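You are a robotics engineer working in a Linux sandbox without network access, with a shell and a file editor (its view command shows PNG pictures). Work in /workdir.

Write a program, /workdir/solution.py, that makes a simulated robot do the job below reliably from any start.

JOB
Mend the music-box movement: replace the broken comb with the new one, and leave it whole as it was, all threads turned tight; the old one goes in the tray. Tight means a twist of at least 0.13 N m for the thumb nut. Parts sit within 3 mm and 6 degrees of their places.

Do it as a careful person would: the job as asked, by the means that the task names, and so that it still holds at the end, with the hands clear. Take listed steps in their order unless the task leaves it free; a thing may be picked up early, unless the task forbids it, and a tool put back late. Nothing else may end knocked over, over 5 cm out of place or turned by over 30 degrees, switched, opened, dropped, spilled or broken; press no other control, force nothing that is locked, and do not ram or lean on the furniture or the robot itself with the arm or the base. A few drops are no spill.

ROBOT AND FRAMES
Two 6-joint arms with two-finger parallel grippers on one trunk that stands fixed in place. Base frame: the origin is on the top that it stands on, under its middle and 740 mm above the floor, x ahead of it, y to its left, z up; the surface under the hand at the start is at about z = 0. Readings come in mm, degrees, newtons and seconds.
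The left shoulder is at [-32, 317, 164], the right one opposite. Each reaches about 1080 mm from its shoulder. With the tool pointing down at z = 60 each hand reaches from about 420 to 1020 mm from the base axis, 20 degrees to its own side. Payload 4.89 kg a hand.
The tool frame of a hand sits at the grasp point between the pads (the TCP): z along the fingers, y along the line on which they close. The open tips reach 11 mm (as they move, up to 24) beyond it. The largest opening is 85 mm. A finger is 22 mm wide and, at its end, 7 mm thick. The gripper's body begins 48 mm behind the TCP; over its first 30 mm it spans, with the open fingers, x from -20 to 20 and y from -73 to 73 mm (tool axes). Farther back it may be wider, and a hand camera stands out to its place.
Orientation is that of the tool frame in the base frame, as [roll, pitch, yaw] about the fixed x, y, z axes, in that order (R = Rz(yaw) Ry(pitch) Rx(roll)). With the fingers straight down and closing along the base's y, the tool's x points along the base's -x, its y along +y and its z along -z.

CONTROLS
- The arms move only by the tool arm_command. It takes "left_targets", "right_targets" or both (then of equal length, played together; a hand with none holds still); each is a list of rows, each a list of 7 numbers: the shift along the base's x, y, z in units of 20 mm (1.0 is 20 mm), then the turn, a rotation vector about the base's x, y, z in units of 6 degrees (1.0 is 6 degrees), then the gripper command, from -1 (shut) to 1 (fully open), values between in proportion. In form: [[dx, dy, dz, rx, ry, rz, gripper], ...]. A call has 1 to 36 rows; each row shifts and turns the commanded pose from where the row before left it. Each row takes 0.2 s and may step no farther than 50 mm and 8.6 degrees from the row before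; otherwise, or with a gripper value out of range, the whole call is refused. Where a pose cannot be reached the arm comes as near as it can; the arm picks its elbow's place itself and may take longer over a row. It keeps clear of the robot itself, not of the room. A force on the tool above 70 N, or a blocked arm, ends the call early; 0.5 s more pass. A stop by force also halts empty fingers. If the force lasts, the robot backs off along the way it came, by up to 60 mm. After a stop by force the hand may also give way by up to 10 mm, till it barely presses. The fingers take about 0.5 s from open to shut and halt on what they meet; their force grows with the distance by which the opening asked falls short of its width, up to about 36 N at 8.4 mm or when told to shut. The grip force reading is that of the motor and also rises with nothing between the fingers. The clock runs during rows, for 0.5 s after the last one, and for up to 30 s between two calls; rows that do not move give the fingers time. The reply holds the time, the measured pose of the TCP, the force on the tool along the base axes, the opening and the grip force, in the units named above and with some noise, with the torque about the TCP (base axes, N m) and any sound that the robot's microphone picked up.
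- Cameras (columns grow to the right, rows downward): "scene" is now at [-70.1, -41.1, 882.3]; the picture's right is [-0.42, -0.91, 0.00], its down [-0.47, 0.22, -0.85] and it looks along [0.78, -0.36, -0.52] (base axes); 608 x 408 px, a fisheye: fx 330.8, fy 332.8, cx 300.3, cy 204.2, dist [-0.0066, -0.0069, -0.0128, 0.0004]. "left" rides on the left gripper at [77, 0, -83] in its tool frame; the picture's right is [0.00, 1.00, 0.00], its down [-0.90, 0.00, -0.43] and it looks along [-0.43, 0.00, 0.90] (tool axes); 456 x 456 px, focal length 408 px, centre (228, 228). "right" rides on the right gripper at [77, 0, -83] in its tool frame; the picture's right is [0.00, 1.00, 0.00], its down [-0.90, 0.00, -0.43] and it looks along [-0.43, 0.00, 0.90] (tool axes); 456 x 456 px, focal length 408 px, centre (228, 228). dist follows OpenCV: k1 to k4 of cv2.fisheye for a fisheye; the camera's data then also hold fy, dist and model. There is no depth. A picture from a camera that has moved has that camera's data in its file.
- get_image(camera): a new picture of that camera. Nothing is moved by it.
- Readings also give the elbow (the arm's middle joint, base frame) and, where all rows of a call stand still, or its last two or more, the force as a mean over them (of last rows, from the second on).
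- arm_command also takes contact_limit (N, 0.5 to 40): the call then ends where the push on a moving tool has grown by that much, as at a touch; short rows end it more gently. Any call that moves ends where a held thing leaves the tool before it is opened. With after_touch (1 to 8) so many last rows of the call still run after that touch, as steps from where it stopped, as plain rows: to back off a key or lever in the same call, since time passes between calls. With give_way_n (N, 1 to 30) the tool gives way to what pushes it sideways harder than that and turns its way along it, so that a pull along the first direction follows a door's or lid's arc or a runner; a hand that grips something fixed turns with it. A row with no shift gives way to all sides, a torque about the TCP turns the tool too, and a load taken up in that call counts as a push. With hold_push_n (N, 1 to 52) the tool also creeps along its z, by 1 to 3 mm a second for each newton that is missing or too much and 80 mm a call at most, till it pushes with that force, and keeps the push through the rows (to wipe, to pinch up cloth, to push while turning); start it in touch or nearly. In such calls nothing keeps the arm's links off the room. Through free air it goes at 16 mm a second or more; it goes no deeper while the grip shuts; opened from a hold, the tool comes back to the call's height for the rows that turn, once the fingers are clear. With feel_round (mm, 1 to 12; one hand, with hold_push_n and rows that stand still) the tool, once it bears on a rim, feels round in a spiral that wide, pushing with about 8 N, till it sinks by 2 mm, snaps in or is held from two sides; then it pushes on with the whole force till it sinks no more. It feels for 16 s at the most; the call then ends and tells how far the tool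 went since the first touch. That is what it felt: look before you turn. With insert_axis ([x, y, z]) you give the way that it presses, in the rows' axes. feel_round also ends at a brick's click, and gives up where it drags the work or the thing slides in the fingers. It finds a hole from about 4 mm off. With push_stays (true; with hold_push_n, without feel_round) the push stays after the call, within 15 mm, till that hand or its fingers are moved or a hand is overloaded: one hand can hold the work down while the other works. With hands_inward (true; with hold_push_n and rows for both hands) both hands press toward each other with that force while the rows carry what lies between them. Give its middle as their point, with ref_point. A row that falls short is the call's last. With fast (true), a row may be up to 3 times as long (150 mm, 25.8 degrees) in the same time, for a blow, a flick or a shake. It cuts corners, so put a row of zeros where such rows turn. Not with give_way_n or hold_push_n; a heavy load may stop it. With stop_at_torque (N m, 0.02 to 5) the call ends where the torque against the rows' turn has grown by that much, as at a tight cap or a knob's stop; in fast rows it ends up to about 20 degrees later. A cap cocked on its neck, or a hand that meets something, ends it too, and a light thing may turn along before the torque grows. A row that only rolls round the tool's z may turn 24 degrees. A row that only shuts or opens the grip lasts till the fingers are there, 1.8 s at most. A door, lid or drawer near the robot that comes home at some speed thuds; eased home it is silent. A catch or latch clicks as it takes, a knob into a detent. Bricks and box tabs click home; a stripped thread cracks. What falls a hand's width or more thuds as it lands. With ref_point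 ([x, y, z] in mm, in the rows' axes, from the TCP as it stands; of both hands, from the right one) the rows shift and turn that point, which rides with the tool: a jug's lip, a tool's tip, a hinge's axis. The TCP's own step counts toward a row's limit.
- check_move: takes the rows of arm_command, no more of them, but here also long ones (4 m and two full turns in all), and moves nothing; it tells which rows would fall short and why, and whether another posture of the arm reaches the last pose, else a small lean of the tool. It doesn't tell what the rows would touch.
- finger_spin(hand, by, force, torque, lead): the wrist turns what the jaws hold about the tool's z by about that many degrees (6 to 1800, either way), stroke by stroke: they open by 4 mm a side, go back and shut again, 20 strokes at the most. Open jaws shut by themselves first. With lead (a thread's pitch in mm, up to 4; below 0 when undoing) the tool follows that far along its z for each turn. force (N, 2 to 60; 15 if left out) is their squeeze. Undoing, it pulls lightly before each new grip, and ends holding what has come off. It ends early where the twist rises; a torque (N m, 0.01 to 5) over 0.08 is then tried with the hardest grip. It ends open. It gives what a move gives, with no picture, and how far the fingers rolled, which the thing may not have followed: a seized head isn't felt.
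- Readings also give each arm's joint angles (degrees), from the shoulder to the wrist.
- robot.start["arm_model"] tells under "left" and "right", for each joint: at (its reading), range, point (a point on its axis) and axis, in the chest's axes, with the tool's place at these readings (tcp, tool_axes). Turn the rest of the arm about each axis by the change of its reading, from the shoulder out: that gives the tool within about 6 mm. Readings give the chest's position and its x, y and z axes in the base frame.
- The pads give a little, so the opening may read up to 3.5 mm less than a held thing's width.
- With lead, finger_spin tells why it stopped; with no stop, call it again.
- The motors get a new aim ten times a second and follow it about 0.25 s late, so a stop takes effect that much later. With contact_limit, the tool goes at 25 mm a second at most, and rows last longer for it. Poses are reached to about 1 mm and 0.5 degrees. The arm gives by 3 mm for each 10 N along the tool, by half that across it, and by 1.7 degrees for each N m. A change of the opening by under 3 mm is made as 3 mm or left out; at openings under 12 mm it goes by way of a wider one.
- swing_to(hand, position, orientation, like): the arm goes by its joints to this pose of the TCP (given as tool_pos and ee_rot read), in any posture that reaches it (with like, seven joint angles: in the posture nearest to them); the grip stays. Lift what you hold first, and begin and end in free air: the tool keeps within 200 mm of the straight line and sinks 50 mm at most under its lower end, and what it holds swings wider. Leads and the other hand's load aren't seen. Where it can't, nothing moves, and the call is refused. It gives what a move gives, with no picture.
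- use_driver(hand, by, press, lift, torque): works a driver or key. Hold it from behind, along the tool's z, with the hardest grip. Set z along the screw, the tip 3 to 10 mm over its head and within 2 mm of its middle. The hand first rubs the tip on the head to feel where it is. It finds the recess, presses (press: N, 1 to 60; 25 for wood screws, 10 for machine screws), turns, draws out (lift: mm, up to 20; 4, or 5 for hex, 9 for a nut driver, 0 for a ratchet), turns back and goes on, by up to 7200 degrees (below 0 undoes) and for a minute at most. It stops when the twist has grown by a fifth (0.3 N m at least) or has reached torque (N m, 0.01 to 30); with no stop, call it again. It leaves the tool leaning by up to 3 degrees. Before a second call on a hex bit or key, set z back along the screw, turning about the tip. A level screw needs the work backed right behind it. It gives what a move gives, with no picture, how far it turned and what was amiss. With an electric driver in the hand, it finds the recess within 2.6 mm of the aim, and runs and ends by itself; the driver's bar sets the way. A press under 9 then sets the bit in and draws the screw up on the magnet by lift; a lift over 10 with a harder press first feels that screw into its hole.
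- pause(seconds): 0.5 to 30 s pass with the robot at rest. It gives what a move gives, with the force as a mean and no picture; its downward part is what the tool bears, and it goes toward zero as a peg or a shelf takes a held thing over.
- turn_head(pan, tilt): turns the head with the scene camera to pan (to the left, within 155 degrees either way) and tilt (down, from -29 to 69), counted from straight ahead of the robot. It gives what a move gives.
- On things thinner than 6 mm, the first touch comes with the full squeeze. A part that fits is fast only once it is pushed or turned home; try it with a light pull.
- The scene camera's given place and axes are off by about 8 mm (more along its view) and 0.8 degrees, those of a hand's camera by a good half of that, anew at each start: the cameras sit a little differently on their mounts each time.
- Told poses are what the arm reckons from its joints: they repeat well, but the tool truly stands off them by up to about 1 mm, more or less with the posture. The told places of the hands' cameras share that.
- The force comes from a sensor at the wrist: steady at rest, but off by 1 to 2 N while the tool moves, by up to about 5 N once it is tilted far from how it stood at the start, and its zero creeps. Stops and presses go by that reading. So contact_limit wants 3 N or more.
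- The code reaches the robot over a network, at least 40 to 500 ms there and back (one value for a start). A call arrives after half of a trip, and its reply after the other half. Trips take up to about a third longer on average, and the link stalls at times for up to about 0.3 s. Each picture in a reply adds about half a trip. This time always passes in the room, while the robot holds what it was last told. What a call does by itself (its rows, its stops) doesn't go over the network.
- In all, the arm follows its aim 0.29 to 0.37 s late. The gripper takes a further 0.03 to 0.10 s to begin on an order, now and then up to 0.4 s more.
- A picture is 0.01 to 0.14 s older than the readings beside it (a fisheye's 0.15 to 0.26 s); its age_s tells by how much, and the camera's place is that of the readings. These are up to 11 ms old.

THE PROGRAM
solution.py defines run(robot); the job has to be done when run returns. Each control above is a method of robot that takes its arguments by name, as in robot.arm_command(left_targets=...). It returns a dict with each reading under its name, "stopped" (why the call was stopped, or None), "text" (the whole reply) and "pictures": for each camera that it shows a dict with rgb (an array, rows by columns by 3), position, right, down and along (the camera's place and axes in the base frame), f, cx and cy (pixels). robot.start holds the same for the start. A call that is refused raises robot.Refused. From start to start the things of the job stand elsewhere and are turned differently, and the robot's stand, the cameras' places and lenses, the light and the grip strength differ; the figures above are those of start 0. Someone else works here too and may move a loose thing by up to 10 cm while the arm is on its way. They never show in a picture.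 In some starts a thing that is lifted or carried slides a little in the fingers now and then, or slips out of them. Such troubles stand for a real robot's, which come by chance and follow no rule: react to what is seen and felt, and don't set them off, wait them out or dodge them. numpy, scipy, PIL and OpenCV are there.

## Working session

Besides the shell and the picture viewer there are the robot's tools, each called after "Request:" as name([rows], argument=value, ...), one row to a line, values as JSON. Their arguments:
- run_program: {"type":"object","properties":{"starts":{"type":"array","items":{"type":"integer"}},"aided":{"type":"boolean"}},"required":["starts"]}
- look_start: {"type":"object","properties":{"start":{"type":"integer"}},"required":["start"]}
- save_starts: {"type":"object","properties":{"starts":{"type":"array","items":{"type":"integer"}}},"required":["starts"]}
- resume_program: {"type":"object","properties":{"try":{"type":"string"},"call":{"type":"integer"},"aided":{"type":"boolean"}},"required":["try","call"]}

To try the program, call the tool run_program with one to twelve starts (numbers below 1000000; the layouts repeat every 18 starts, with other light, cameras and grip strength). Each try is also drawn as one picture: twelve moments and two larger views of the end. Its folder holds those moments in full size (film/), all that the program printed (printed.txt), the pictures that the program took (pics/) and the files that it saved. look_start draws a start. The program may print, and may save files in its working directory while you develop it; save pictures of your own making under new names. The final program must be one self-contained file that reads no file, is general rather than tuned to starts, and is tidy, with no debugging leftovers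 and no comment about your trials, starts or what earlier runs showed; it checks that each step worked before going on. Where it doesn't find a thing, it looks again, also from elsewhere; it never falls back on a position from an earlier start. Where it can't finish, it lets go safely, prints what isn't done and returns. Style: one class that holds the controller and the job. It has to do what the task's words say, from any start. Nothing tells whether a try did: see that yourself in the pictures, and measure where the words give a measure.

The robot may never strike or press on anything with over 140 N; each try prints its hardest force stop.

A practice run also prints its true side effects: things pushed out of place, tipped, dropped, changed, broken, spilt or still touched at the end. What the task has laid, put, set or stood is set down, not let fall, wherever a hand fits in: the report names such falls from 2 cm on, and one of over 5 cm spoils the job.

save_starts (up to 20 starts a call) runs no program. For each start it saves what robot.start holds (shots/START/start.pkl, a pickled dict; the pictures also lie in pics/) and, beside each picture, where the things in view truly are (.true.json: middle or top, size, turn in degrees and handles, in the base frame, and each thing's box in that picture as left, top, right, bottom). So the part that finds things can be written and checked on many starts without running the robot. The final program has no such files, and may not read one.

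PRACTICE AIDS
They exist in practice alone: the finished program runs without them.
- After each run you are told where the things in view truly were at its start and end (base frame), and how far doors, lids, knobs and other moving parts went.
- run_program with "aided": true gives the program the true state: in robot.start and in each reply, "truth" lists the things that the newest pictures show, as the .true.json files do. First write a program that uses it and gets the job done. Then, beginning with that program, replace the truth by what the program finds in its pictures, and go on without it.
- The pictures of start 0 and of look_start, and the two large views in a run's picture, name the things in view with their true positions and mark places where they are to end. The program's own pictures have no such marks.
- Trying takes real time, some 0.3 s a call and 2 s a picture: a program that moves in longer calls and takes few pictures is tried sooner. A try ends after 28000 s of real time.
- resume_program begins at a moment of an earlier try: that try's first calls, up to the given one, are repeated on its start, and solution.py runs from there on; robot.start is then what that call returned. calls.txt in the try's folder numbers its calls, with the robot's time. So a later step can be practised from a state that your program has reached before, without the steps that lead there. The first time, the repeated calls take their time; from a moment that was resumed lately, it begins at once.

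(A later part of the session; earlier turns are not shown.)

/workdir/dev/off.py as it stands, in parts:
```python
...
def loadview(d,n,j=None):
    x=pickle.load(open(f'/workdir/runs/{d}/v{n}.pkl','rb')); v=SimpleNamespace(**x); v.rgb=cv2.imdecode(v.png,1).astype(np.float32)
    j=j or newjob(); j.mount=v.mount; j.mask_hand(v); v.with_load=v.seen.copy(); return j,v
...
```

```bash
cd /workdir/dev && cat p6_job.py tail.py devtail.py mk.py lg.sh
```

```text
    # ---------------------------------------------------------------- handling

    def grasp_pose(self, thing):
        """The tool pose for taking a thing; of two that close alike, the one that suits the wrist."""
        if thing.period == 0 and not thing.seated:
            return self.frame(*thing.pose[:3, 3]) @ thing.grasp
        tool = thing.pose @ thing.grasp
        turned = tool @ self.frame(yaw=180)
        if thing.period == 180 and not -85 < self.yaw_of(tool) < 95 or abs(self.wrist_turn(tool)) > 163:
            return turned
        return tool

    def approach(self, thing):
        """Brings the open fingers round a thing."""
        self.rise()
        self.jaws = thing.jaws
        host = self.movement if thing.seated else thing
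        self.find(host, lambda: self.grasp_pose(thing))
        entry = thing.height - thing.grasp[2, 3] + self.tip_reach(thing.jaws) + 2.5
        self.lower(self.backed(self.grasp_pose(thing), entry + 8))
        view = self.look()
        self.refine(view, host)
        if thing.seated:
            pose, quality = self.fit(view, thing.shape, thing.pose, (1, 1, 0, 0, 0, thing.period > 0))
            if quality > 0.6:
                thing.pose = pose
        target = self.grasp_pose(thing)
        self.lower(self.backed(target, entry))
        if thing.jaws - thing.width < 4:
            self.settle(self.backed(target, entry))
        if self.feel(target) > 2:
            raise RuntimeError(f"the fingers do not get round the {thing.name}")

    def take_hold(self, thing, hold):
        """Checks that the shut fingers hold the thing, notes how, and lifts it."""
        if not thing.width - 3.5 < self.opening < thing.width + 2:
            self.set_jaws(thing.jaws)
            raise RuntimeError(f"the fingers missed the {thing.name}")
        lift = thing.entry + 4 if thing.seated else 4
        self.held, self.jaws, thing.hold, thing.seated = thing, 0.0, hold, False
        thing.hold = self.measure_hold(self.look())[0]
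        self.glide(self.backed(self.tool, lift), 3)

    def pick(self, thing):
        if self.held is not thing:
            self.approach(thing)
            self.set_jaws(0.0)
            self.take_hold(thing, np.linalg.inv(self.tool) @ thing.pose)

    def lose_hold(self):
        thing, self.held = self.held, None
        self.jaws = thing.jaws
        pose = self.tool @ thing.hold
        thing.level, thing.pose = 0.0, self.frame(*pose[:2, 3], 0, self.yaw_of(pose))
        raise RuntimeError(f"the {thing.name} slipped out of the fingers")

    def release(self):
        thing, self.held = self.held, None
        pose = self.tool @ thing.hold
        thing.level, thing.pose = 0.0, self.frame(*pose[:2, 3], self.table_z, self.yaw_of(pose))
        self.set_jaws(thing.jaws)

    def carry_pose(self, pose):
        """The tool pose that brings the load to a pose, or to one that looks the same and suits the wrist better."""
        turns = {0: range(0, 360, 10), 180: (0, 180), 360: (0,)}[self.held.period]
        tools = [pose @ self.frame(yaw=turn) @ np.linalg.inv(self.held.hold) for turn in turns]
        wanted = self.yaw_of(pose) + 90 * (self.held.period == 0 and pose[2, 3] > 40)
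        return min(tools, key=lambda tool: abs(self.yaw_of(tool) - wanted))

    def park(self):
        """Sets the load down on a free spot of the table."""
        thing = self.held
        for _ in range(4):
            spot = self.free_spot(thing)
            target = self.carry_pose(spot)
            self.travel(target)
            if self.glide(self.backed(target, 10), 5, contact_limit=4) and self.feel(self.backed(target, -8)) < 14:
                self.release()
                self.glide(self.backed(self.tool, 20), 4)
                return
            self.draw(self.table, spot, thing.room, (self.map_x[0], self.map_y[0]), 0)
        raise RuntimeError(f"the {thing.name} cannot be set down")

    def insert(self, thing, depth):
        """Brings the load over its place on the movement and lowers it by more than depth onto studs or plate."""
        def seat():
            return self.carry_pose(self.movement.pose @ thing.home)

        self.find(self.movement, seat)
        self.lower(self.backed(seat(), thing.entry + 26))
        view = self.look()
        hold, quality = self.measure_hold(view)
        shift, turn = self.gap(thing.hold, hold)
        if quality < 0.5 or np.linalg.norm(shift) > 0.6 or np.linalg.norm(turn) > 0.6:
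            self.park()
            raise RuntimeError(f"the {thing.name} has slid in the fingers")
        thing.hold = hold
        self.refine(view, self.movement)
        self.lower(self.backed(seat(), thing.entry + 3))
        for x, y in ((0, 0), (0.8, 0), (-0.8, 0), (0, 0.8), (0, -0.8), (1.6, 0), (-1.6, 0)):
            target = seat() @ self.frame(x, y)
            self.settle(self.backed(target, thing.entry + 3))
            if self.feel(self.backed(target, -3)) - 3 < thing.entry - depth:
                return
            self.glide(self.backed(target, thing.entry + 3), 3)
        self.park()
        raise RuntimeError(f"the {thing.name} does not go into its place")

    def spin(self, **options):
        self.reading = self.robot.finger_spin(hand="right", force=30, **options)
        self.jaws = min(self.opening, self.OPEN)
        return self.reading["stopped"] or ""

    # ---------------------------------------------------------------- the job's steps

    def prepare(self):
        """Maps the table, calibrates the camera over a bare part of it, and finds the things."""
        self.move(self.at_height(self.tool, max(self.tool[2, 3], 340)))
        self.move(self.downward(450, -420, 340))
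        views = self.survey()
        self.map_table(views)
        x, y = self.free_spot(self.cover)[:2, 3]
        self.travel(self.downward(x - 15, y, 45))
        self.lower(self.downward(x - 15, y, 45))
        fingers = []
        for opening in (30, 60, self.OPEN):
            self.set_jaws(opening)
            fingers.append(self.snap())
        if self.fit_mount(fingers)[0] < 0.7:
            raise RuntimeError("the camera cannot be calibrated")
        for view in views:
            self.mask_hand(view)
        self.map_table(views)
        for thing in (self.movement, self.new_comb, self.tray):
            if not self.match_all(views, thing):
                raise RuntimeError(f"the {thing.name} is not to be seen")

    def take_off(self, thing):
        if thing.seated or self.held is thing:
            self.pick(thing)
            self.park()

    def undo(self, nut):
        if nut.seated:
            self.approach(nut)
            if not any("come off" in self.spin(by=-1800, lead=-self.PITCH) for _ in range(7)):
                raise RuntimeError("the thumb nut does not come off")
            self.take_hold(nut, np.linalg.inv(nut.grasp))
        self.take_off(nut)

    def tray_pose(self):
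        """The tool pose that lays the held comb lengthwise in the tray, leaning outward if that is far off."""
        place = self.tray.pose @ self.frame(0, -11.5, 4)
        tools = [self.tray.pose @ self.frame(yaw=turn) @ self.frame(0, -11.5, 4) @ np.linalg.inv(self.held.hold)
                 for turn in (0, 180)]
        tool = min(tools, key=lambda tool: abs(self.yaw_of(tool) - 60))
        outward = self.tray.pose[:2, 3] - self.ARM_AXIS
        lean = np.clip((np.linalg.norm(outward) - 875) / 4.5, 0, 35)
        axis = np.r_[outward[1], -outward[0], 0] / np.linalg.norm(outward)
        tool[:3, :3] = Rotation.from_rotvec(lean * axis, degrees=True).as_matrix() @ tool[:3, :3]
        tool[:2, 3] += 0.3 * lean * outward / np.linalg.norm(outward)
        tool[2, 3] += place[2, 3] - self.apply(tool @ self.held.hold, self.held.box)[:, 2].min()
        return tool

    def discard(self, comb):
        self.pick(comb)
        self.find(self.tray, self.tray_pose)
        target = self.tray_pose()
        self.lower(self.backed(target, 28))
        if self.feel(self.backed(target, -4)) > 20:
            raise RuntimeError("the old comb does not go into the tray")
        self.release()
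        self.glide(self.backed(self.tool, 30), 4)

    def put_on(self, thing):
        self.pick(thing)
        self.insert(thing, thing.entry - 2)
        self.release()
        thing.seated, thing.pose = True, self.movement.pose @ thing.home
        self.glide(self.backed(self.tool, 20), 4)

    def screw_on(self, nut):
        if not nut.seated:
            self.pick(nut)
            self.insert(nut, 1.5)
            self.held, nut.seated = None, True
        for _ in range(6):
            if self.spin(by=1800, lead=self.PITCH, torque=self.TWIST):
                break
        self.set_jaws(nut.jaws)
        self.glide(self.backed(self.tool, 20), 4)

    def steps(self):
        return [("finding the parts", self.prepare),
                ("taking the cover off", self.take_off, self.cover),
                *(("undoing a thumb nut", self.undo, nut) for nut in self.nuts),
                ("taking the clamp bar off", self.take_off, self.bar),
                ("laying the old comb in the tray", self.discard, self.old_comb),
                ("fitting the new comb", self.put_on, self.new_comb),
                ("fitting the clamp bar", self.put_on, self.bar),
                *(("tightening a thumb nut", self.screw_on, nut) for nut in self.nuts),
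                ("putting the cover back", self.put_on, self.cover)]

    def attempt(self, step, *things):
        for _ in range(5):
            try:
                step(*things)
                return True
            except (RuntimeError, self.robot.Refused) as trouble:
                print(f"Trying again: {trouble}.")
        return False

    def mend(self):
        steps = self.steps()
        while steps and self.attempt(*steps[0][1:]):
            steps.pop(0)
        if self.held:
            self.attempt(self.park)
        self.attempt(self.rise)
        print("Not done: " + "; ".join(step[0] for step in steps) if steps else "The movement is mended.")


def run(robot):
    CombRepair(robot).mend()
import pickle, time, base64, traceback
np.set_printoptions(suppress=True, linewidth=200, precision=2)
class Spy:
    def __init__(s, robot, job):
        s._r, s._j, s.n = robot, job, 0
        s.start, s.Refused = robot.start, robot.Refused
    def __getattr__(s, name):
        def call(**kw):
            r = getattr(s._r, name)(**kw); s.n += 1
            j = s._j[0]
            if r.get('truth'): j.truth = r['truth']
            if name != 'get_image' and 'right_tool_pos' in r:
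                extra = {k: v for k, v in kw.items() if k not in ('right_targets', 'hand')}
                j.note(f"  #{s.n} {name[:6]} t{r['clock']} {r['right_tool_pos']} {r['right_ee_rot']} F{r['right_wrist_force']} T{r['right_ft_torque']} o{r['right_opening']} g{r['right_grasp_force']} {extra or ''} {'STOP '+r['stopped'] if r['stopped'] else ''}")
                more = [l for l in r['text'].split('\n') if l and not l.startswith(('left', 'right_', 'chest', 'head', 'clock', 'truth'))]
                if more and (name != 'arm_command' or any('sound' in l or 'heard' in l for l in more)): j.note('     ' + ' | '.join(more)[:500])
            return r
        return call
def xyzy(T): return np.r_[T[:3, 3], CombRepair.yaw_of(T)]
class Dev(CombRepair):
    def __init__(s, robot):
        box = [s]; s.logf = open('log.txt', 'w'); s.nview = 0; s.fits = []; s.truth = None; s.nstep = 0
        super().__init__(Spy(robot, box))
    def note(s, t): s.logf.write(t + '\n'); s.logf.flush()
    def snap(s):
        v = super().snap(); s.nview += 1; v.n = s.nview
        pickle.dump({**{k: x for k, x in vars(v).items() if k not in ('rgb', 'seen')}, 'png': cv2.imencode('.png', v.rgb.astype(np.uint8))[1], 'mount': s.mount, 'truth': s.truth, 'held': s.held and (s.held.name, s.held.hold)}, open(f'v{v.n}.pkl', 'wb'))
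        s.note(f'  view {v.n} at {xyzy(v.tool)}')
        return v
    def seek(s, view, shape, guess, radius, turn, *a, **k):
        r = super().seek(view, shape, guess, radius, turn, *a, **k)
        s.note(f'    seek v{view.n} {shape.__name__} r{radius:.0f} -> {xyzy(r[0])} score {r[1]:.2f}'); return r
    def fit(s, view, shape, guess, spread, *a, **k):
        p, q = super().fit(view, shape, guess, spread, *a, **k)
        s.note(f'    fit v{view.n} {shape.__name__} -> {xyzy(p)} q {q:.2f} moved {xyzy(np.linalg.inv(guess) @ p)}')
        s.fits.append((view.n, shape(s.eye_in(view, p)), p, np.packbits(view.seen), s.mount)); return p, q
    def measure_hold(s, view):
        h, q = super().measure_hold(view); s.note(f'    hold {h[:3, 3]} was {s.held.hold[:3, 3]} turn {s.gap(s.held.hold, h)[1]}'); return h, q
    def fit_mount(s, views):
        r = super().fit_mount(views); s.note(f'  mount {r}'); return r
    def feel(s, *a, **k):
        r = super().feel(*a, **k); s.note(f'    feel left {r:.2f}'); return r
    def release(s):
        s.note('  (release)'); v = s.look(); s.measure_hold(v); super().release()
    def after(s, t):
        s.note('  (after)'); s.rise(); v = s.look(); s.fit(v, t.shape, t.pose, (2, 2, 0, 0, 0, 2 * (t.period > 0)))
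    def put_on(s, t): super().put_on(t); s.after(t)
    def discard(s, t): super().discard(t); s.after(t)
    def screw_on(s, t): super().screw_on(t); t.pose = s.movement.pose @ t.home; s.after(t)
    def free_spot(s, thing):
        r = super().free_spot(thing); s.note(f'  spot {thing.name} {xyzy(r)}'); return r
    def state(s):
        idx = [i for i, t in enumerate(s.things) if t is s.held]
        return dict(things=[{k: v for k, v in vars(t).items() if k in ('pose', 'level', 'seated', 'hold')} for t in s.things], mount=s.mount, table_z=s.table_z, table=None if s.table is None else np.packbits(s.table), jaws=s.jaws, held=idx, step=s.nstep, call=s.robot.n)
    def restore(s, st):
        for t, d in zip(s.things, st['things']): vars(t).update(d)
        s.mount, s.jaws, s.nstep = st['mount'], st['jaws'], st['step']; s.robot.n = st['call']; s.table_z = st.get('table_z', 0.)
        shape = (len(s.map_y), len(s.map_x)); s.table = np.unpackbits(st['table'])[:shape[0] * shape[1]].reshape(shape)
        s.held = s.things[st['held'][0]] if st['held'] else None
    def steps(s):
        def wrap(i, name, f):
            def g(*a):
                s.nstep = i; s.note(f'STEP {i} {name} call {s.robot.n}')
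                pickle.dump(s.state(), open(f'state{i}_{s.robot.n}.pkl', 'wb'))
                try: return f(*a)
                except Exception as e: s.note(f'TROUBLE {e!r}'); raise
            return g
        return [(st[0], wrap(i, st[0], st[1]), *st[2:]) for i, st in enumerate(super().steps())][s.nstep:LAST]
def run(robot):
    j = Dev(robot)
    if STATE: j.restore(pickle.loads(base64.b64decode(STATE)))
    try: EXPERIMENT(j) if EXPERIMENT else j.mend()
    finally: pickle.dump((j.fits, j.state()), open('fits.pkl', 'wb'))
"""mk.py final | dev [last=N] [state=file] [ex=file]"""
import sys,glob,base64
a=dict(x.split('=') for x in sys.argv[2:])
src=''.join(open(f).read() for f in sorted(glob.glob('/workdir/dev/p[0-9]_*.py')))
if sys.argv[1]=='final': src+=open('/workdir/dev/tail.py').read()
else:
    st=base64.b64encode(open(a['state'],'rb').read()).decode() if 'state' in a else ''
    src+=open('/workdir/dev/devtail.py').read()+f"\nLAST={a.get('last',99)}\nSTATE={st!r}\nEXPERIMENT=None\n"+(open(a['ex']).read() if 'ex' in a else '')
open('/workdir/solution.py','w').write(src); compile(src,'s','exec')
#!/bin/bash
# lg.sh run [from-regex] [lines]
sed -n "/${2:-STEP}/,\$p" /workdir/runs/$1/log.txt | sed -E 's/ +/ /g; s/\[ /[/g; s/, /,/g; s/ T\[[^]]*\]//; s/arm_co //; s/_model//; s/.contact_limit.: /cl/; s/stopped in row ([0-9]+) \(right hand\): the force on the tool changed.*/touch r\1/; s/ t[0-9.]+ \[/ [/; s/\{.force[^}]*\}//' | grep -v '^ view\|^ seek' | head -${3:-80} | cut -c1-${4:-190}
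```

```bash
cd /workdir/dev && cat off.py ov.py; ls ../runs; ls ../runs/012_start0 | head -100; nproc; free -g
```

```text
import sys,pickle,glob,time; sys.path.insert(0,'/workdir/dev')
src=''.join(open(f).read() for f in sorted(glob.glob('/workdir/dev/p[0-9]_*.py')))
exec(src)
np.set_printoptions(suppress=True,linewidth=200,precision=2)
def blankjob():
    j=CombRepair.__new__(CombRepair)
    a=np.radians(25.5); M=np.eye(4); M[:3,:3]=np.array([[0,1,0],[-np.cos(a),0,-np.sin(a)],[-np.sin(a),0,np.cos(a)]]).T; M[:3,3]=77,0,-83
    j.nominal_mount=j.mount=M; return j
def oldview(j,f):
    p,r=pickle.load(open(f,'rb')); tool=np.eye(4)
    tool[:3,:3]=Rotation.from_matrix(np.array([p[k] for k in ("right","down","along")]).T).as_matrix()@j.nominal_mount[:3,:3].T
    tool[:3,3]=r['right_tool_pos'] if 'right_tool_pos' in r else p['position']-tool[:3,:3]@[77,0,-83]-[1.81,-.59,-.14]
    v=SimpleNamespace(rgb=p['rgb'].astype(np.float32),f=p['f'],tool=tool,centre=np.array([227.5,227.5]),opening=r.get('right_opening',85.1),truth=r.get('truth'))
    j.mask_hand(v); return v
def overlay(j,v,items,sc=2):
    im=cv2.resize(v.rgb[:,:,::-1].astype(np.uint8),None,fx=sc,fy=sc,interpolation=cv2.INTER_CUBIC)
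    for c in cv2.findContours(cv2.resize(v.seen,None,fx=sc,fy=sc),cv2.RETR_LIST,cv2.CHAIN_APPROX_SIMPLE)[0]: cv2.polylines(im,[c],True,(255,120,0))
    for shape,pose in items:
        m=shape(j.eye_in(v,pose)); px=j.project(v,j.apply(pose,m[:,:3])); pl,n,ok,seen=j.edges(v,m,pose,2)
        ok=ok&(np.linalg.norm(pl-px,axis=1)<1.3)
        for (a,b),k,s in zip(px,ok,seen):
            if s: cv2.circle(im,(int(((a+.5)*sc-.5)*16),int(((b+.5)*sc-.5)*16)),12,(0,255,0) if k else (0,0,255),-1,cv2.LINE_AA,4)
    return im
def sheet(ims,n,out='/workdir/pics/a.png'):
    ims=list(ims)
    while len(ims)%n: ims.append(ims[0]*0)
    cv2.imwrite(out,np.vstack([np.hstack(ims[i:i+n]) for i in range(0,len(ims),n)]))
def xyzy(j,T): return np.r_[T[:3,3],j.yaw_of(T)]
def parfit(cases,make,p0,reaches=(6,4,2,2),free=None,prior=20):
    """cases: (job,view,pose); make(job,p)->shape; free: list of pose dofs fitted per case"""
    p=np.array(p0,float); free=list(free or []); n=len(p); x=np.r_[p,np.zeros(len(free)*len(cases))]
    def P(x,i):
        c=np.zeros(6); c[free]=x[n+i*len(free):n+(i+1)*len(free)]; return cases[i][0].nudged(cases[i][2],c)
    def M(x,i):
        j,v,T=cases[i]; return make(j,x[:n])(j.eye_in(v,T))
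    for r in reaches:
        E=[j.edges(v,M(x,i),P(x,i),r) for i,(j,v,T) in enumerate(cases)]
        def res(x):
            return np.concatenate([(((j.project(v,j.apply(P(x,i),M(x,i)[:,:3]))-E[i][0])*E[i][1]).sum(1))[E[i][2]] for i,(j,v,T) in enumerate(cases)]+[(x[:n]-p)/prior,x[n:]/prior])
        x=least_squares(res,x,loss='cauchy',f_scale=.5).x
    r=res(x); print('params',x[:n],'inliers',(abs(r)<1).mean().round(2),'found',sum(e[2].sum() for e in E),'/',sum(e[3].sum() for e in E),'med',np.median(abs(r)).round(2))
    return x[:n],[P(x,i) for i in range(len(cases))]
def fixedseg(j,a,b,out,col,n,w=1):
    a,b=np.array(a,float),np.array(b,float); return j.segment(a,b,out,col,w,step=np.linalg.norm(b-a)/(n-1.5))
def rect(j,hx,hy,z,col,inset=8,n=30,eye=None,foot=0):
    o=[]
    for s in(-1,1):
        l=foot if eye is not None and s*eye[0]>70 else z
        o.append(fixedseg(j,(s*hx,-hy+inset,l),(s*hx,hy-inset,l),(s,0,0),col,n))
        l=foot if eye is not None and s*eye[1]>50 else z
        o.append(fixedseg(j,(-hx+inset,s*hy,l),(hx-inset,s*hy,l),(0,s,0),col,n))
    return np.vstack(o)
def loadview(d,n,j=None):
    x=pickle.load(open(f'/workdir/runs/{d}/v{n}.pkl','rb')); v=SimpleNamespace(**x); v.rgb=cv2.imdecode(v.png,1).astype(np.float32)
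    j=j or newjob(); j.mount=v.mount; j.mask_hand(v); v.with_load=v.seen.copy(); return j,v
def newjob(): return CombRepair(SimpleNamespace(start={}))
def fitsheet(d,ns,cols=3,sc=1.4,crop=None):
    fits,_=pickle.load(open(f'/workdir/runs/{d}/fits.pkl','rb')); ims=[]
    for n in ns:
        j,v=loadview(d,n); F=[f for f in fits if f[0]==n]
        if F: j.mount=F[-1][4]; v.seen=np.max([np.unpackbits(f[3]).reshape(456,456) for f in F],0)
        im=overlay(j,v,[((lambda e,m=f[1]:m),f[2]) for f in F],sc)
        if crop: im=im[int(crop[1]*sc):int(crop[3]*sc),int(crop[0]*sc):int(crop[2]*sc)].copy()
        cv2.putText(im,f'{d} v{n}',(5,15),0,.5,(255,255,255)); ims.append(im)
    return ims
from off import *
# ov.py cols scale run:views ...
ims=[]
for a in sys.argv[3:]:
    d,ns=a.split(':'); ims+=fitsheet(d,[int(n) for n in ns.split(',')],sc=float(sys.argv[2]))
sheet(ims,int(sys.argv[1]))
002_start1
003_start1
004_start1
005_start1
006_start0
006_start1
006_start11
006_start13
006_start16
006_start3
006_start4
006_start7
006_start8
007_start0
008_start0
009_start0
009_start1
009_start15
009_start16
009_start3
009_start7
010_start1
011_start1
012_start0
012_start1
012_start10
012_start14
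012_start2
012_start3
012_start4
012_start5
012_start6
012_start7
012_start8
012_start9
calls.txt
film
film.png
fits.pkl
log.txt
pics
printed.txt
solution.py
state0_0.pkl
state1_16.pkl
state2_33.pkl
state3_52.pkl
state4_71.pkl
state5_88.pkl
state6_109.pkl
state7_136.pkl
state8_157.pkl
state9_184.pkl
state9_188.pkl
state9_213.pkl
state9_253.pkl
state9_257.pkl
v1.pkl
v10.pkl
v11.pkl
v12.pkl
v13.pkl
v14.pkl
v15.pkl
v16.pkl
v17.pkl
v18.pkl
v19.pkl
v2.pkl
v20.pkl
v21.pkl
v22.pkl
v23.pkl
v24.pkl
v25.pkl
v26.pkl
v27.pkl
v28.pkl
v29.pkl
v3.pkl
v30.pkl
v31.pkl
v32.pkl
v33.pkl
v34.pkl
v35.pkl
v36.pkl
v37.pkl
v38.pkl
v39.pkl
v4.pkl
v40.pkl
v41.pkl
v42.pkl
v43.pkl
v44.pkl
v45.pkl
v46.pkl
v47.pkl
v48.pkl
v49.pkl
v5.pkl
v50.pkl
v51.pkl
v52.pkl
v53.pkl
v54.pkl
v55.pkl
v56.pkl
v57.pkl
v58.pkl
v59.pkl
v6.pkl
v60.pkl
v61.pkl
v62.pkl
v63.pkl
v64.pkl
v65.pkl
v66.pkl
v67.pkl
v68.pkl
v69.pkl
v7.pkl
v70.pkl
v71.pkl
v72.pkl
v73.pkl
v74.pkl
v75.pkl
v76.pkl
v77.pkl
v78.pkl
v79.pkl
v8.pkl
2
               total        used        free      shared  buff/cache   available
Mem:               3           0           3           0           0           3
Swap:              0           0           0
```

View /workdir/runs/012_start2/film.png

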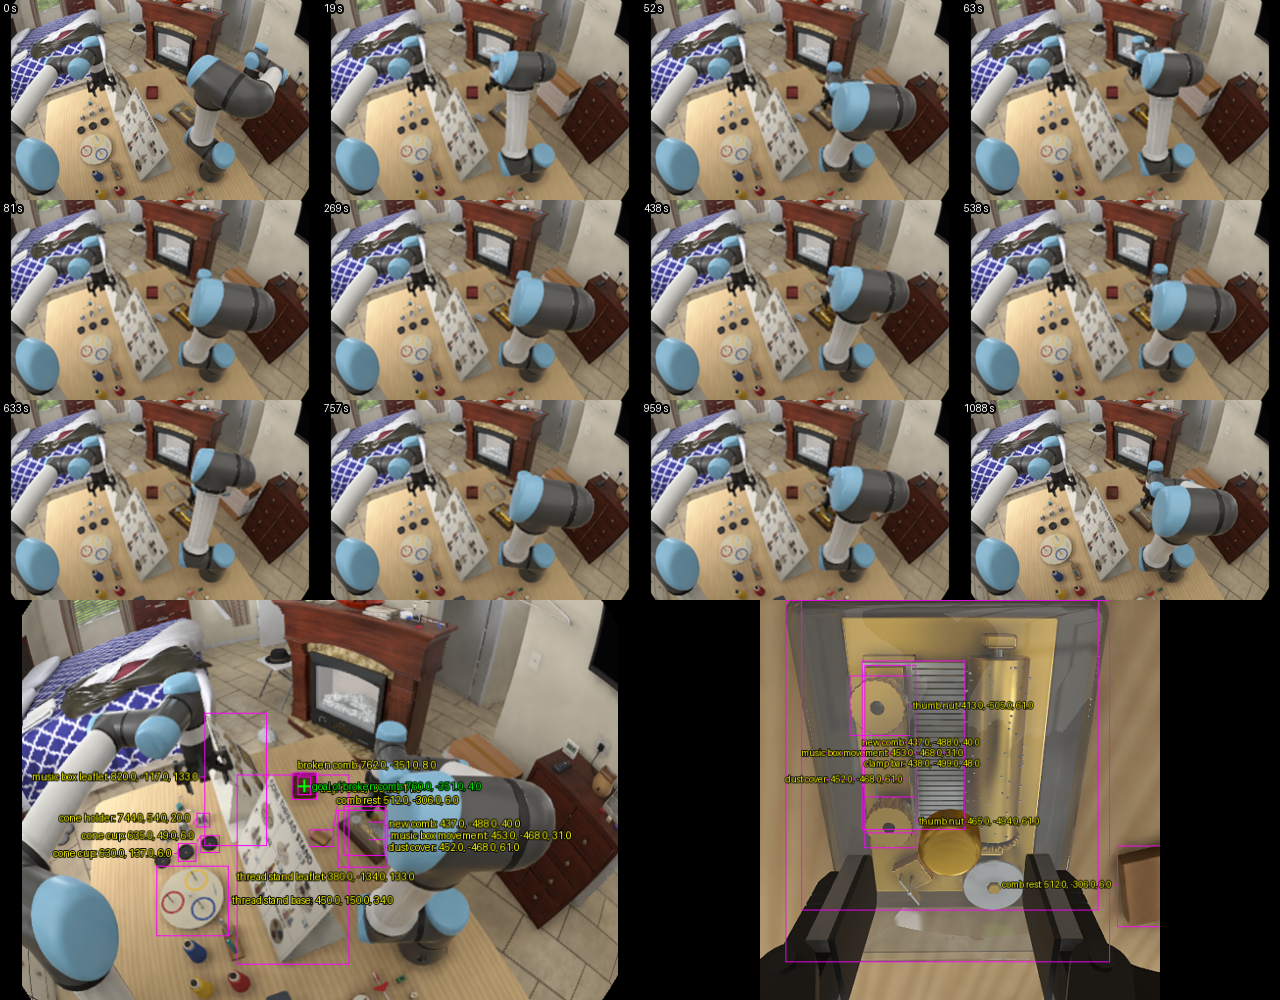

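```bash
cd /workdir/dev && python3 -c "
from off import *
j,v=loadview('012_start2',30)
for t in v.truth: print(t)
print(v.tool)
"; cat ../runs/012_start2/printed.txt; grep -n 'STEP' ../runs/012_start2/log.txt
```

```text
{'name': 'music box movement', 'centre': [455.0, -469.0, 31.0], 'size': [200.0, 140.0, 62.0], 'yaw': 14.0, 'tilt': 0, 'foot_top_z': [0.0, 62.0]}
{'name': 'new comb', 'centre': [511.0, -305.0, 16.0], 'size': [84.0, 45.0, 8.0], 'yaw': 29.0, 'tilt': 0, 'foot_top_z': [12.0, 20.0]}
{'name': 'clamp bar', 'centre': [532.0, -575.0, 5.0], 'size': [80.0, 16.0, 9.0], 'yaw': 0.0, 'tilt': 0, 'foot_top_z': [0.0, 9.0]}
{'name': 'dust cover', 'centre': [684.0, -501.0, 39.0], 'size': [169.0, 109.0, 78.0], 'yaw': 0.0, 'tilt': 0, 'foot_top_z': [0.0, 78.0]}
{'name': 'broken comb', 'centre': [762.0, -351.0, 8.0], 'size': [84.0, 45.0, 8.0], 'yaw': -23.0, 'tilt': 0, 'foot_top_z': [4.0, 12.0]}
{'name': 'scrap', 'top': [760.0, -351.0, 4.0], 'size': [119.0, 84.0], 'yaw': 157.0}
{'name': 'comb rest', 'centre': [512.0, -306.0, 6.0], 'size': [60.0, 44.0, 12.0], 'yaw': 29.0, 'tilt': 0, 'foot_top_z': [0.0, 12.0]}
{'name': 'thread stand leaflet', 'centre': [380.0, -134.0, 133.0], 'size': [420.0, 193.0, 265.0], 'yaw': -180.0, 'tilt': 0, 'foot_top_z': [0.0, 265.0]}
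{'name': 'tray', 'centre': [760.0, -351.0, 11.0], 'size': [125.0, 90.0, 22.0], 'yaw': 157.0, 'tilt': 0, 'foot_top_z': [0.0, 22.0]}
{'name': 'cone cup', 'centre': [635.0, 49.0, 6.0], 'size': [58.0, 58.0, 12.0], 'yaw': 180.0, 'tilt': 0, 'foot_top_z': [0.0, 12.0]}
{'name': 'cone cup', 'centre': [630.0, 137.0, 6.0], 'size': [58.0, 58.0, 12.0], 'yaw': 180.0, 'tilt': 0, 'foot_top_z': [0.0, 12.0]}
{'name': 'cone holder', 'centre': [744.0, 54.0, 20.0], 'size': [41.0, 41.0, 40.0], 'yaw': -180.0, 'tilt': 0, 'foot_top_z': [0.0, 40.0]}
{'name': 'music box leaflet', 'centre': [820.0, -117.0, 133.0], 'size': [420.0, 193.0, 265.0], 'yaw': 1.0, 'tilt': 0, 'foot_top_z': [0.0, 265.0]}
{'name': 'thread stand base', 'centre': [450.0, 150.0, 34.0], 'size': [212.0, 212.0, 68.0], 'yaw': 180.0, 'tilt': 0, 'foot_top_z': [0.0, 68.0]}
{'name': 'cone holder', 'centre': [732.0, 127.0, 20.0], 'size': [41.0, 41.0, 40.0], 'yaw': -180.0, 'tilt': 0, 'foot_top_z': [0.0, 40.0]}
{'name': 'lower mast', 'centre': [298.0, 65.0, 62.0], 'size': [25.0, 25.0, 99.0], 'yaw': -180.0, 'tilt': 0, 'foot_top_z': [12.0, 111.0]}
[[   0.48   -0.88   -0.    511.9 ]
 [  -0.88   -0.48    0.   -308.2 ]
 [  -0.      0.     -1.     42.4 ]
 [   0.      0.      0.      1.  ]]
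The movement is mended.
1:STEP 0 finding the parts call 0
38:STEP 1 taking the cover off call 16
68:STEP 2 undoing a thumb nut call 33
103:STEP 3 undoing a thumb nut call 52
138:STEP 4 taking the clamp bar off call 71
168:STEP 5 laying the old comb in the tray call 88
206:STEP 6 fitting the new comb call 110
251:STEP 7 fitting the clamp bar call 137
294:STEP 8 tightening a thumb nut call 162
339:STEP 9 tightening a thumb nut call 189
381:STEP 10 putting the cover back call 213
```

```bash
cd /workdir/dev && ./lg.sh 012_start9 'STEP 1' 40 170; echo ......; ./lg.sh 012_start9 'STEP 6' 60 170; cat ../runs/012_start9/printed.txt
```

```text
STEP 1 taking the cover off call 16
 #17 [360.1,-528.2,135.2] [179.7,0.1,180.0] F[-0.3,0.5,-0.1] o85.0 g0.0 
 #18 [608.3,-478.1,134.8] [-179.9,-0.2,149.1] F[0.3,0.1,0.2] o50.0 g0.1 
 fit v7 movement -> [606.71 -475.81 0.59 -30.7 ] q 0.46 moved [-1.5 -0.54 0.79 0.15]
 #20 [588.1,-478.6,249.8] [-179.9,0.2,179.9] F[0.3,0.3,-0.1] o50.4 g0.1 
 fit v8 movement -> [609.55 -478.46 0.13 -30.88] q 0.91 moved [1.04 0.11 0.33 -0.88]
 #22 [610.1,-478.6,135.3] [179.7,0.0,149.1] F[0.0,0.2,0.4] o50.0 g0.0 
 fit v9 movement -> [610.79 -478.69 0.46 -30.84] q 0.67 moved [1.18 0.43 0.32 0.04]
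 #24 [610.5,-478.9,132.6] [179.8,-0.1,149.2] F[0.1,0.1,0.0] o50.0 g0.0 {cl6} 
 fit v10 shape -> [610.55 -478.73 0.46 -30.83] q 0.98 moved [-0.18 -0.15 0. 0.01]
 fit v10 cover -> [610.65 -478.77 22.46 -30.85] q 0.99 moved [0.1 0.01 0. -0.02]
 #26 [610.6,-478.8,124.8] [-179.7,-0.1,149.2] F[0.2,-0.2,0.5] o50.0 g0.1 {cl6} 
 #27 [610.9,-479.0,110.2] [-179.7,-0.1,149.2] F[0.2,0.0,0.2] o50.0 g0.0 {cl4} 
 feel left -0.26
 #28 [610.8,-479.0,110.5] [179.9,-0.1,149.2] F[-0.2,-0.3,0.3] o23.4 g28.7 
 fit v11 cover -> [610.6 -478.94 22.46 -30.9 ] q 0.99 moved [0.14 -0.09 0. -0.09]
 hold [-0.04 -0.12 88.04] was [0.1 -0.03 88.04] turn [-0. -0. 0.09]
 #30 [610.8,-479.0,118.6] [180.0,-0.1,149.2] F[0.5,0.1,-2.2] o23.4 g28.3 
 spot dust cover [392. -576. 0.46 -0. ]
 #31 [610.4,-478.8,169.8] [180.0,-0.1,149.2] F[0.4,-0.1,-2.3] o23.4 g28.8 
 #32 [392.5,-576.2,170.1] [179.9,0.0,-180.0] F[0.6,0.1,-2.1] o23.1 g27.3 
 #33 [392.0,-575.7,127.0] [179.8,0.0,-180.0] F[-0.2,0.2,0.1] o0.0 g22.2 {cl4} STOP stopped in row 10 (right hand): the held thing left the tool; the commanded pose is now
TROUBLE RuntimeError('the dust cover slipped out of the fingers')
STEP 1 taking the cover off call 33
STEP 2 undoing a thumb nut call 33
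 #34 [556.3,-478.3,117.9] [-179.7,0.2,149.1] F[0.2,0.0,-0.2] o36.0 g0.0 
 fit v12 movement -> [610.83 -478.9 0.61 -30.88] q 0.68 moved [2.35 1.21 0.15 -0.05]
 #36 [555.5,-479.6,103.6] [179.7,-0.3,149.1] F[0.2,0.0,0.3] o36.0 g0.0 {cl6} 
 fit v13 shape -> [610.72 -479.2 0.61 -30.82] q 0.83 moved [0.06 -0.32 0. 0.06]
 fit v13 nut -> [555.6 -478.74 53.61 -30.82] q 0.61 moved [-0.57 0.16 0. 0. ]
 #38 [555.3,-478.2,96.3] [-179.8,0.2,149.1] F[0.2,0.1,0.5] o36.0 g0.0 {cl6} 
 #39 [555.5,-478.2,79.5] [179.7,-0.3,149.1] F[-0.1,0.0,0.4] o36.0 g0.1 {cl4} 
 feel left -0.61
 #40 finger [555.6,-478.1,81.1] [-179.9,-0.1,-50.1] F[0.5,-0.1,0.4] o32.9 g0.0  
 fingers rolled: -881.0 | strokes: 7
 #41 finger [555.0,-478.0,83.0] [-179.8,0.7,-50.2] F[0.4,-0.2,0.2] o32.9 g0.1  
 fingers rolled: -720.0 | strokes: 5
 #42 finger [555.3,-478.6,89.4] [179.5,0.8,-50.8] F[0.1,0.4,-0.4] o22.0 g28.5  STOP it has come off its thread and is still held
 fingers rolled: -720.0 | strokes: 5 | stopped: it has come off its thread and is still held
 fit v14 nut -> [554.53 -478.19 62.91 129.2 ] q 0.86 moved [0.41 0.05 0. 0. ]
......
STEP 6 fitting the new comb call 111
 #112 [401.5,-413.0,117.4] [-179.9,0.4,-101.3] F[0.9,0.8,0.2] o85.0 g0.0 
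 fit v30 comb -> [401.64 -422.61 12.06 -11.19] q 1.00 moved [0.09 -0.19 -0.47 0.01]
 #114 [402.9,-414.5,43.1] [179.8,0.0,-101.0] F[0.3,0.6,0.3] o85.0 g0.0 {cl6} 
 fit v31 comb -> [401.95 -422.34 11.57 -11.29] q 1.00 moved [0.25 0.33 -0.49 -0.1 ]
 #116 [403.9,-414.7,33.5] [-179.8,-0.1,-101.4] F[0.7,0.4,0.3] o85.0 g0.1 {cl6} 
 #117 [403.3,-414.5,33.8] [-179.9,-0.1,-101.3] F[0.8,0.4,0.0] o85.0 g0.0 
 #118 [403.4,-414.6,24.6] [-179.9,-0.1,-101.3] F[0.4,0.6,0.3] o85.0 g0.0 {cl4} 
 feel left 0.03
 #119 [403.4,-414.7,24.8] [-179.9,-0.1,-101.3] F[0.3,0.9,0.5] o84.0 g29.0 
 fit v32 comb -> [401.81 -422.32 11.57 -11.25] q 0.98 moved [-0.13 -0.01 0. 0.07]
 hold [7.77 0.08 13.24] was [7.75 -0.06 13.24] turn [0. -0. -0.07]
 #121 [403.1,-414.1,27.6] [-179.9,0.0,-101.3] F[0.6,0.5,-0.7] o84.0 g28.9 
 #122 [402.8,-414.2,119.3] [-179.9,0.0,-101.4] F[0.5,0.6,-1.6] o84.0 g28.6 
 #123 [582.2,-485.6,117.8] [-179.8,0.0,-121.6] F[0.8,0.7,-0.9] o84.0 g28.8 
 fit v33 movement -> [608.83 -478.29 0.47 -31.63] q 0.72 moved [1.82 0.91 -0.06 -0.02]
 #125 [581.2,-485.1,100.2] [-179.8,0.0,-121.6] F[0.9,0.4,-0.7] o84.0 g28.6 {cl6} 
 fit v34 comb -> [576.05 -492.1 86.97 -31.56] q 0.46 moved [-0.67 -0.88 0. -0.08]
 hold [8.65 0.75 13.24] was [7.77 0.08 13.24] turn [-0. 0. 0.08]
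TROUBLE RuntimeError('there is no room on the table for the new comb')
STEP 6 fitting the new comb call 126
 #127 [581.4,-485.1,118.6] [179.8,0.0,-121.6] F[0.6,0.5,-1.4] o84.0 g28.4 
 #128 [580.5,-484.5,118.2] [-179.7,0.0,-121.6] F[0.9,0.7,-1.4] o84.0 g28.0 
 fit v35 movement -> [608.96 -478.22 0.38 -31.7 ] q 0.72 moved [2.08 1.36 -0.09 -0.07]
 #130 [582.4,-484.6,100.4] [-179.7,-0.5,-122.1] F[0.8,0.2,-1.0] o84.0 g29.3 {cl6} 
 fit v36 comb -> [577.17 -491.68 87.24 -32.03] q 0.48 moved [-0.66 -0.89 0. -0.07]
 hold [8.65 0.74 13.24] was [7.77 0.08 13.24] turn [-0. 0. 0.07]
TROUBLE RuntimeError('there is no room on the table for the new comb')
STEP 6 fitting the new comb call 131
 #132 [582.0,-484.8,118.2] [179.9,-0.5,-122.1] F[0.8,0.6,-1.2] o84.0 g28.6 
 #133 [580.9,-484.3,117.7] [-179.6,0.1,-121.6] F[0.5,0.3,-1.2] o84.0 g28.7 
 fit v37 movement -> [606.72 -481.8 0.52 -31.55] q 0.53 moved [0.74 -0.99 0.14 0.15]
 #135 [588.9,-477.9,249.9] [-180.0,-0.2,-179.9] F[0.5,0.7,-1.3] o84.0 g29.2 
 fit v38 movement -> [607.52 -478.1 0.77 -31.63] q 0.99 moved [-0.37 0.63 0.39 0.67]
 #137 [580.0,-484.8,117.9] [-180.0,-0.2,-121.7] F[0.5,0.3,-0.8] o84.0 g29.0 
 fit v39 movement -> [608.92 -478.37 0.33 -31.7 ] q 0.73 moved [1.33 0.5 -0.43 -0.06]
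 #139 [581.3,-484.4,100.6] [-180.0,-0.2,-121.8] F[0.7,0.9,-0.7] o84.0 g28.7 {cl6} 
 fit v40 comb -> [576.08 -491.4 87.4 -31.72] q 0.48 moved [-0.66 -0.88 0. -0.05]
 hold [8.65 0.74 13.24] was [7.77 0.08 13.24] turn [-0. 0. 0.05]
TROUBLE RuntimeError('there is no room on the table for the new comb')
STEP 6 fitting the new comb call 140
 #141 [581.5,-484.5,118.1] [-180.0,-0.2,-121.8] F[0.8,0.6,-0.9] o84.0 g29.1 
 #142 [581.5,-484.5,117.8] [-180.0,0.3,-121.8] F[0.7,0.5,-0.6] o84.0 g28.6 
 fit v41 movement -> [608.95 -478.31 0.55 -31.63] q 0.72 moved [2. 1.31 0.22 0.07]
 #144 [581.5,-485.1,100.4] [-179.6,-0.1,-121.8] F[0.7,0.5,-0.6] o84.0 g29.0 {cl6} 
 fit v42 comb -> [576.37 -492.14 87.18 -31.68] q 0.47 moved [-0.67 -0.88 -0. -0.03]
 hold [8.64 0.74 13.24] was [7.77 0.08 13.24] turn [-0. 0. 0.03]
TROUBLE RuntimeError('there is no room on the table for the new comb')
STEP 6 fitting the new comb call 145
 #146 [581.3,-485.2,118.2] [-179.6,-0.1,-121.8] F[0.7,0.7,-1.5] o84.0 g28.7 
 #147 [581.2,-485.2,117.8] [179.9,-0.1,-121.8] F[0.5,0.8,-1.3] o84.0 g28.7 
 fit v43 movement -> [608.9 -478.08 0.42 -31.75] q 0.73 moved [1.84 1.4 -0.13 -0.12]
 #149 [581.6,-484.8,100.8] [179.9,-0.1,-121.8] F[0.8,0.7,-0.6] o84.0 g28.5 {cl6} 
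 fit v44 comb -> [576.37 -491.79 87.59 -31.71] q 0.48 moved [-0.66 -0.89 0. -0.04]
 hold [8.65 0.74 13.24] was [7.77 0.08 13.24] turn [-0. 0. 0.04]
TROUBLE RuntimeError('there is no room on the table for the new comb')
 #151 [581.3,-484.6,118.1] [179.9,-0.1,-121.8] F[0.7,0.5,-1.2] o84.0 g29.0 
Trying again: the dust cover slipped out of the fingers.
Trying again: there is no room on the table for the new comb.
Trying again: there is no room on the table for the new comb.
Trying again: there is no room on the table for the new comb.
Trying again: there is no room on the table for the new comb.
Trying again: there is no room on the table for the new comb.
Trying again: there is no room on the table for the new comb.
Trying again: there is no room on the table for the new comb.
Trying again: there is no room on the table for the new comb.
Trying again: there is no room on the table for the new comb.
Trying again: there is no room on the table for the new comb.
Not done: fitting the new comb; fitting the clamp bar; tightening a thumb nut; tightening a thumb nut; putting the cover back
```

```bash
cd /workdir/dev && ./lg.sh 012_start1 'STEP 5' 50 200; cat ../runs/012_start1/printed.txt; for s in 1 9; do echo; echo == $s; grep -A0 'hold \[' ../runs/012_start$s/log.txt | cut -c1-120; done
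```

```text
STEP 5 laying the old comb in the tray call 88
 #89 [396.6,-559.4,117.7] [-180.0,0.0,-179.0] F[0.4,0.2,-1.4] o28.1 g0.0 
 #90 [552.4,-419.3,116.9] [-180.0,0.0,-138.9] F[-1.4,0.1,-0.6] o85.1 g0.1 
 fit v23 movement -> [580.94 -420.66 -0.52 -48.89] q 0.63 moved [-2.19 2.13 -1.38 -0.09]
 #92 [552.0,-418.4,65.9] [-179.9,0.0,-139.0] F[-0.2,-0.3,-0.9] o85.1 g0.1 {cl6} 
 fit v24 shape -> [581.26 -420.55 -0.52 -49.02] q 0.84 moved [0.13 0.31 0. -0.13]
 fit v24 old_comb -> [546.24 -423.93 35.48 -48.85] q 0.96 moved [-0.42 -0.66 0. 0.17]
 #94 [552.7,-418.8,57.9] [-179.9,0.0,-139.0] F[-0.2,0.3,-0.2] o85.1 g0.0 {cl6} 
 #95 [552.5,-418.7,57.2] [-179.9,0.0,-139.0] F[-0.3,0.7,-0.5] o85.1 g0.1 
 #96 [552.7,-418.3,47.8] [-179.9,0.0,-138.5] F[-0.2,0.1,-0.7] o85.1 g0.1 {cl4} 
 feel left -0.68
 #97 [552.7,-418.4,48.2] [-179.9,0.0,-138.5] F[-0.8,0.5,-0.4] o84.1 g42.3 
 fit v25 old_comb -> [546.27 -423.38 35.48 -48.83] q 1.00 moved [-0.37 0.39 0. 0.02]
 hold [8.12 0.53 12.71] was [8.51 0.16 12.72] turn [0. -0. -0.02]
 #99 [552.3,-418.8,77.8] [-179.8,0.0,-138.5] F[0.0,0.3,-0.6] o58.3 g42.7 STOP stopped in row 11 (right hand): the held thing left the tool; the commanded pose is now the measured one
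TROUBLE RuntimeError('the old comb slipped out of the fingers')
STEP 5 laying the old comb in the tray call 99
 #100 [552.4,-418.7,117.9] [-179.8,0.0,-138.5] F[-0.6,-0.2,-0.4] o84.8 g0.1 
 #101 [552.5,-418.7,117.8] [-179.8,0.0,-139.0] F[-0.6,-0.1,-0.6] o84.8 g0.1 
 fit v26 old_comb -> [549.37 -409.61 -0.52 -48.79] q 0.68 moved [0.29 2.05 0. 0.04]
 #103 [555.0,-404.2,118.0] [179.7,-0.1,-138.5] F[0.1,0.6,-0.8] o84.8 g0.1 
 fit v27 old_comb -> [547.92 -412.07 -0.52 -48.76] q 0.68 moved [-1.24 1.47 0. 0.02]
 #105 [554.0,-405.6,54.9] [-179.7,-0.1,-138.5] F[-0.7,0.5,0.4] o85.1 g0.0 {cl6} STOP touch r15
TROUBLE RuntimeError("something is in the hand's way")
STEP 5 laying the old comb in the tray call 105
 #106 [553.5,-405.2,118.0] [-179.9,0.0,-138.5] F[-0.1,0.4,-1.3] o84.8 g0.0 
 #107 [553.7,-406.6,117.7] [-179.9,0.0,-139.0] F[0.1,0.3,-0.4] o84.8 g0.0 
 fit v28 old_comb -> [548.17 -412.17 -0.52 -49.44] q 0.68 moved [-1.15 2.51 0. -0.68]
 #109 [553.9,-406.7,54.7] [-179.6,-0.1,-139.0] F[-0.9,0.9,1.5] o85.1 g0.9 {cl6} STOP touch r15
TROUBLE RuntimeError("something is in the hand's way")
STEP 5 laying the old comb in the tray call 109
 #110 [553.4,-405.9,117.5] [-179.9,0.0,-139.0] F[0.1,0.3,-1.0] o84.8 g0.1 
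 #111 [554.9,-407.3,118.3] [-179.9,0.0,-139.5] F[-0.6,0.1,-0.5] o84.8 g0.1 
 fit v29 old_comb -> [547.94 -412.03 -0.52 -49.24] q 0.70 moved [-1.01 1.71 0. 0.2 ]
 #113 [553.4,-406.5,55.0] [-179.7,0.0,-139.5] F[-0.8,0.7,2.1] o85.1 g0.5 {cl6} STOP touch r15
TROUBLE RuntimeError("something is in the hand's way")
STEP 5 laying the old comb in the tray call 113
 #114 [553.4,-406.6,118.2] [179.9,0.1,-139.5] F[-0.2,0.5,-1.4] o84.8 g0.0 
 #115 [554.1,-407.4,118.2] [179.9,0.1,-139.5] F[-0.2,0.5,-1.0] o84.8 g0.0 
 fit v30 old_comb -> [548.26 -411.7 -0.52 -49.83] q 0.72 moved [-0.79 2.26 0. -0.59]
 #117 [553.8,-406.7,54.7] [-179.6,0.0,-139.5] F[-0.9,0.9,0.9] o85.1 g0.3 {cl6} STOP touch r15
TROUBLE RuntimeError("something is in the hand's way")
 #118 [553.6,-407.0,117.9] [-179.9,0.0,-139.6] F[0.2,0.3,-1.3] o84.8 g0.0 
Trying again: the old comb slipped out of the fingers.
Trying again: something is in the hand's way.
Trying again: something is in the hand's way.
Trying again: something is in the hand's way.
Trying again: something is in the hand's way.
Not done: laying the old comb in the tray; fitting the new comb; fitting the clamp bar; tightening a thumb nut; tightening a thumb nut; putting the cover back

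== 1
    hold [-0.41 -0.33 88.98] was [-0.62 -0.9  88.98] turn [-0.   -0.    0.04]
--
    hold [-0.29 -0.32 88.98] was [-0.41 -0.33 88.98] turn [ 0.    0.   -0.06]
--
    hold [-0.72 -0.02 26.5 ] was [ 0.   0.  26.5] turn [-0.  0. -0.]
--
    hold [-0.41 -0.04 26.5 ] was [-0.72 -0.02 26.5 ] turn [ 0. -0. -0.]
--
    hold [ 0.12 -0.   26.5 ] was [ 0.   0.  26.5] turn [ 0.  0. -0.]
--
    hold [ 0.12 -0.   26.5 ] was [ 0.12 -0.   26.5 ] turn [ 0. -0.  0.]
--
    hold [ 0.59 -0.13 26.14] was [ 0.17  0.35 26.14] turn [ 0.  -0.   0.9]
--
    hold [ 0.95 -0.3  26.14] was [ 0.59 -0.13 26.14] turn [-0.    0.   -0.48]
--
    hold [ 8.12  0.53 12.71] was [ 8.51  0.16 12.72] turn [ 0.   -0.   -0.02]

== 9
    hold [-0.04 -0.12 88.04] was [ 0.1  -0.03 88.04] turn [-0.   -0.    0.09]
--
    hold [-0.41  0.05 26.5 ] was [ 0.   0.  26.5] turn [-0.  0. -0.]
--
    hold [-0.44  0.05 26.5 ] was [-0.41  0.05 26.5 ] turn [-0. -0. -0.]
--
    hold [ 0.63  0.03 26.5 ] was [ 0.   0.  26.5] turn [0. 0. 0.]
--
    hold [ 0.66  0.06 26.5 ] was [ 0.63  0.03 26.5 ] turn [-0.  0.  0.]
--
    hold [ 0.61 -0.54 26.47] was [ 0.72  0.13 26.46] turn [0.   0.   0.29]
--
    hold [ 0.68 -0.26 26.47] was [ 0.61 -0.54 26.47] turn [-0.   -0.   -0.15]
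--
    hold [ 8.38  0.05 13.41] was [ 8.39 -0.34 13.41] turn [-0.   0.   0.1]
--
    hold [ 8.31  0.05 13.41] was [ 8.38  0.05 13.41] turn [ 0.   -0.   -0.13]
--
    hold [ 7.77  0.08 13.24] was [ 7.75 -0.06 13.24] turn [ 0.   -0.   -0.07]
--
    hold [ 8.65  0.75 13.24] was [ 7.77  0.08 13.24] turn [-0.    0.    0.08]
--
    hold [ 8.65  0.74 13.24] was [ 7.77  0.08 13.24] turn [-0.    0.    0.07]
--
    hold [ 8.65  0.74 13.24] was [ 7.77  0.08 13.24] turn [-0.    0.    0.05]
--
    hold [ 8.64  0.74 13.24] was [ 7.77  0.08 13.24] turn [-0.    0.    0.03]
--
    hold [ 8.65  0.74 13.24] was [ 7.77  0.08 13.24] turn [-0.    0.    0.04]
```

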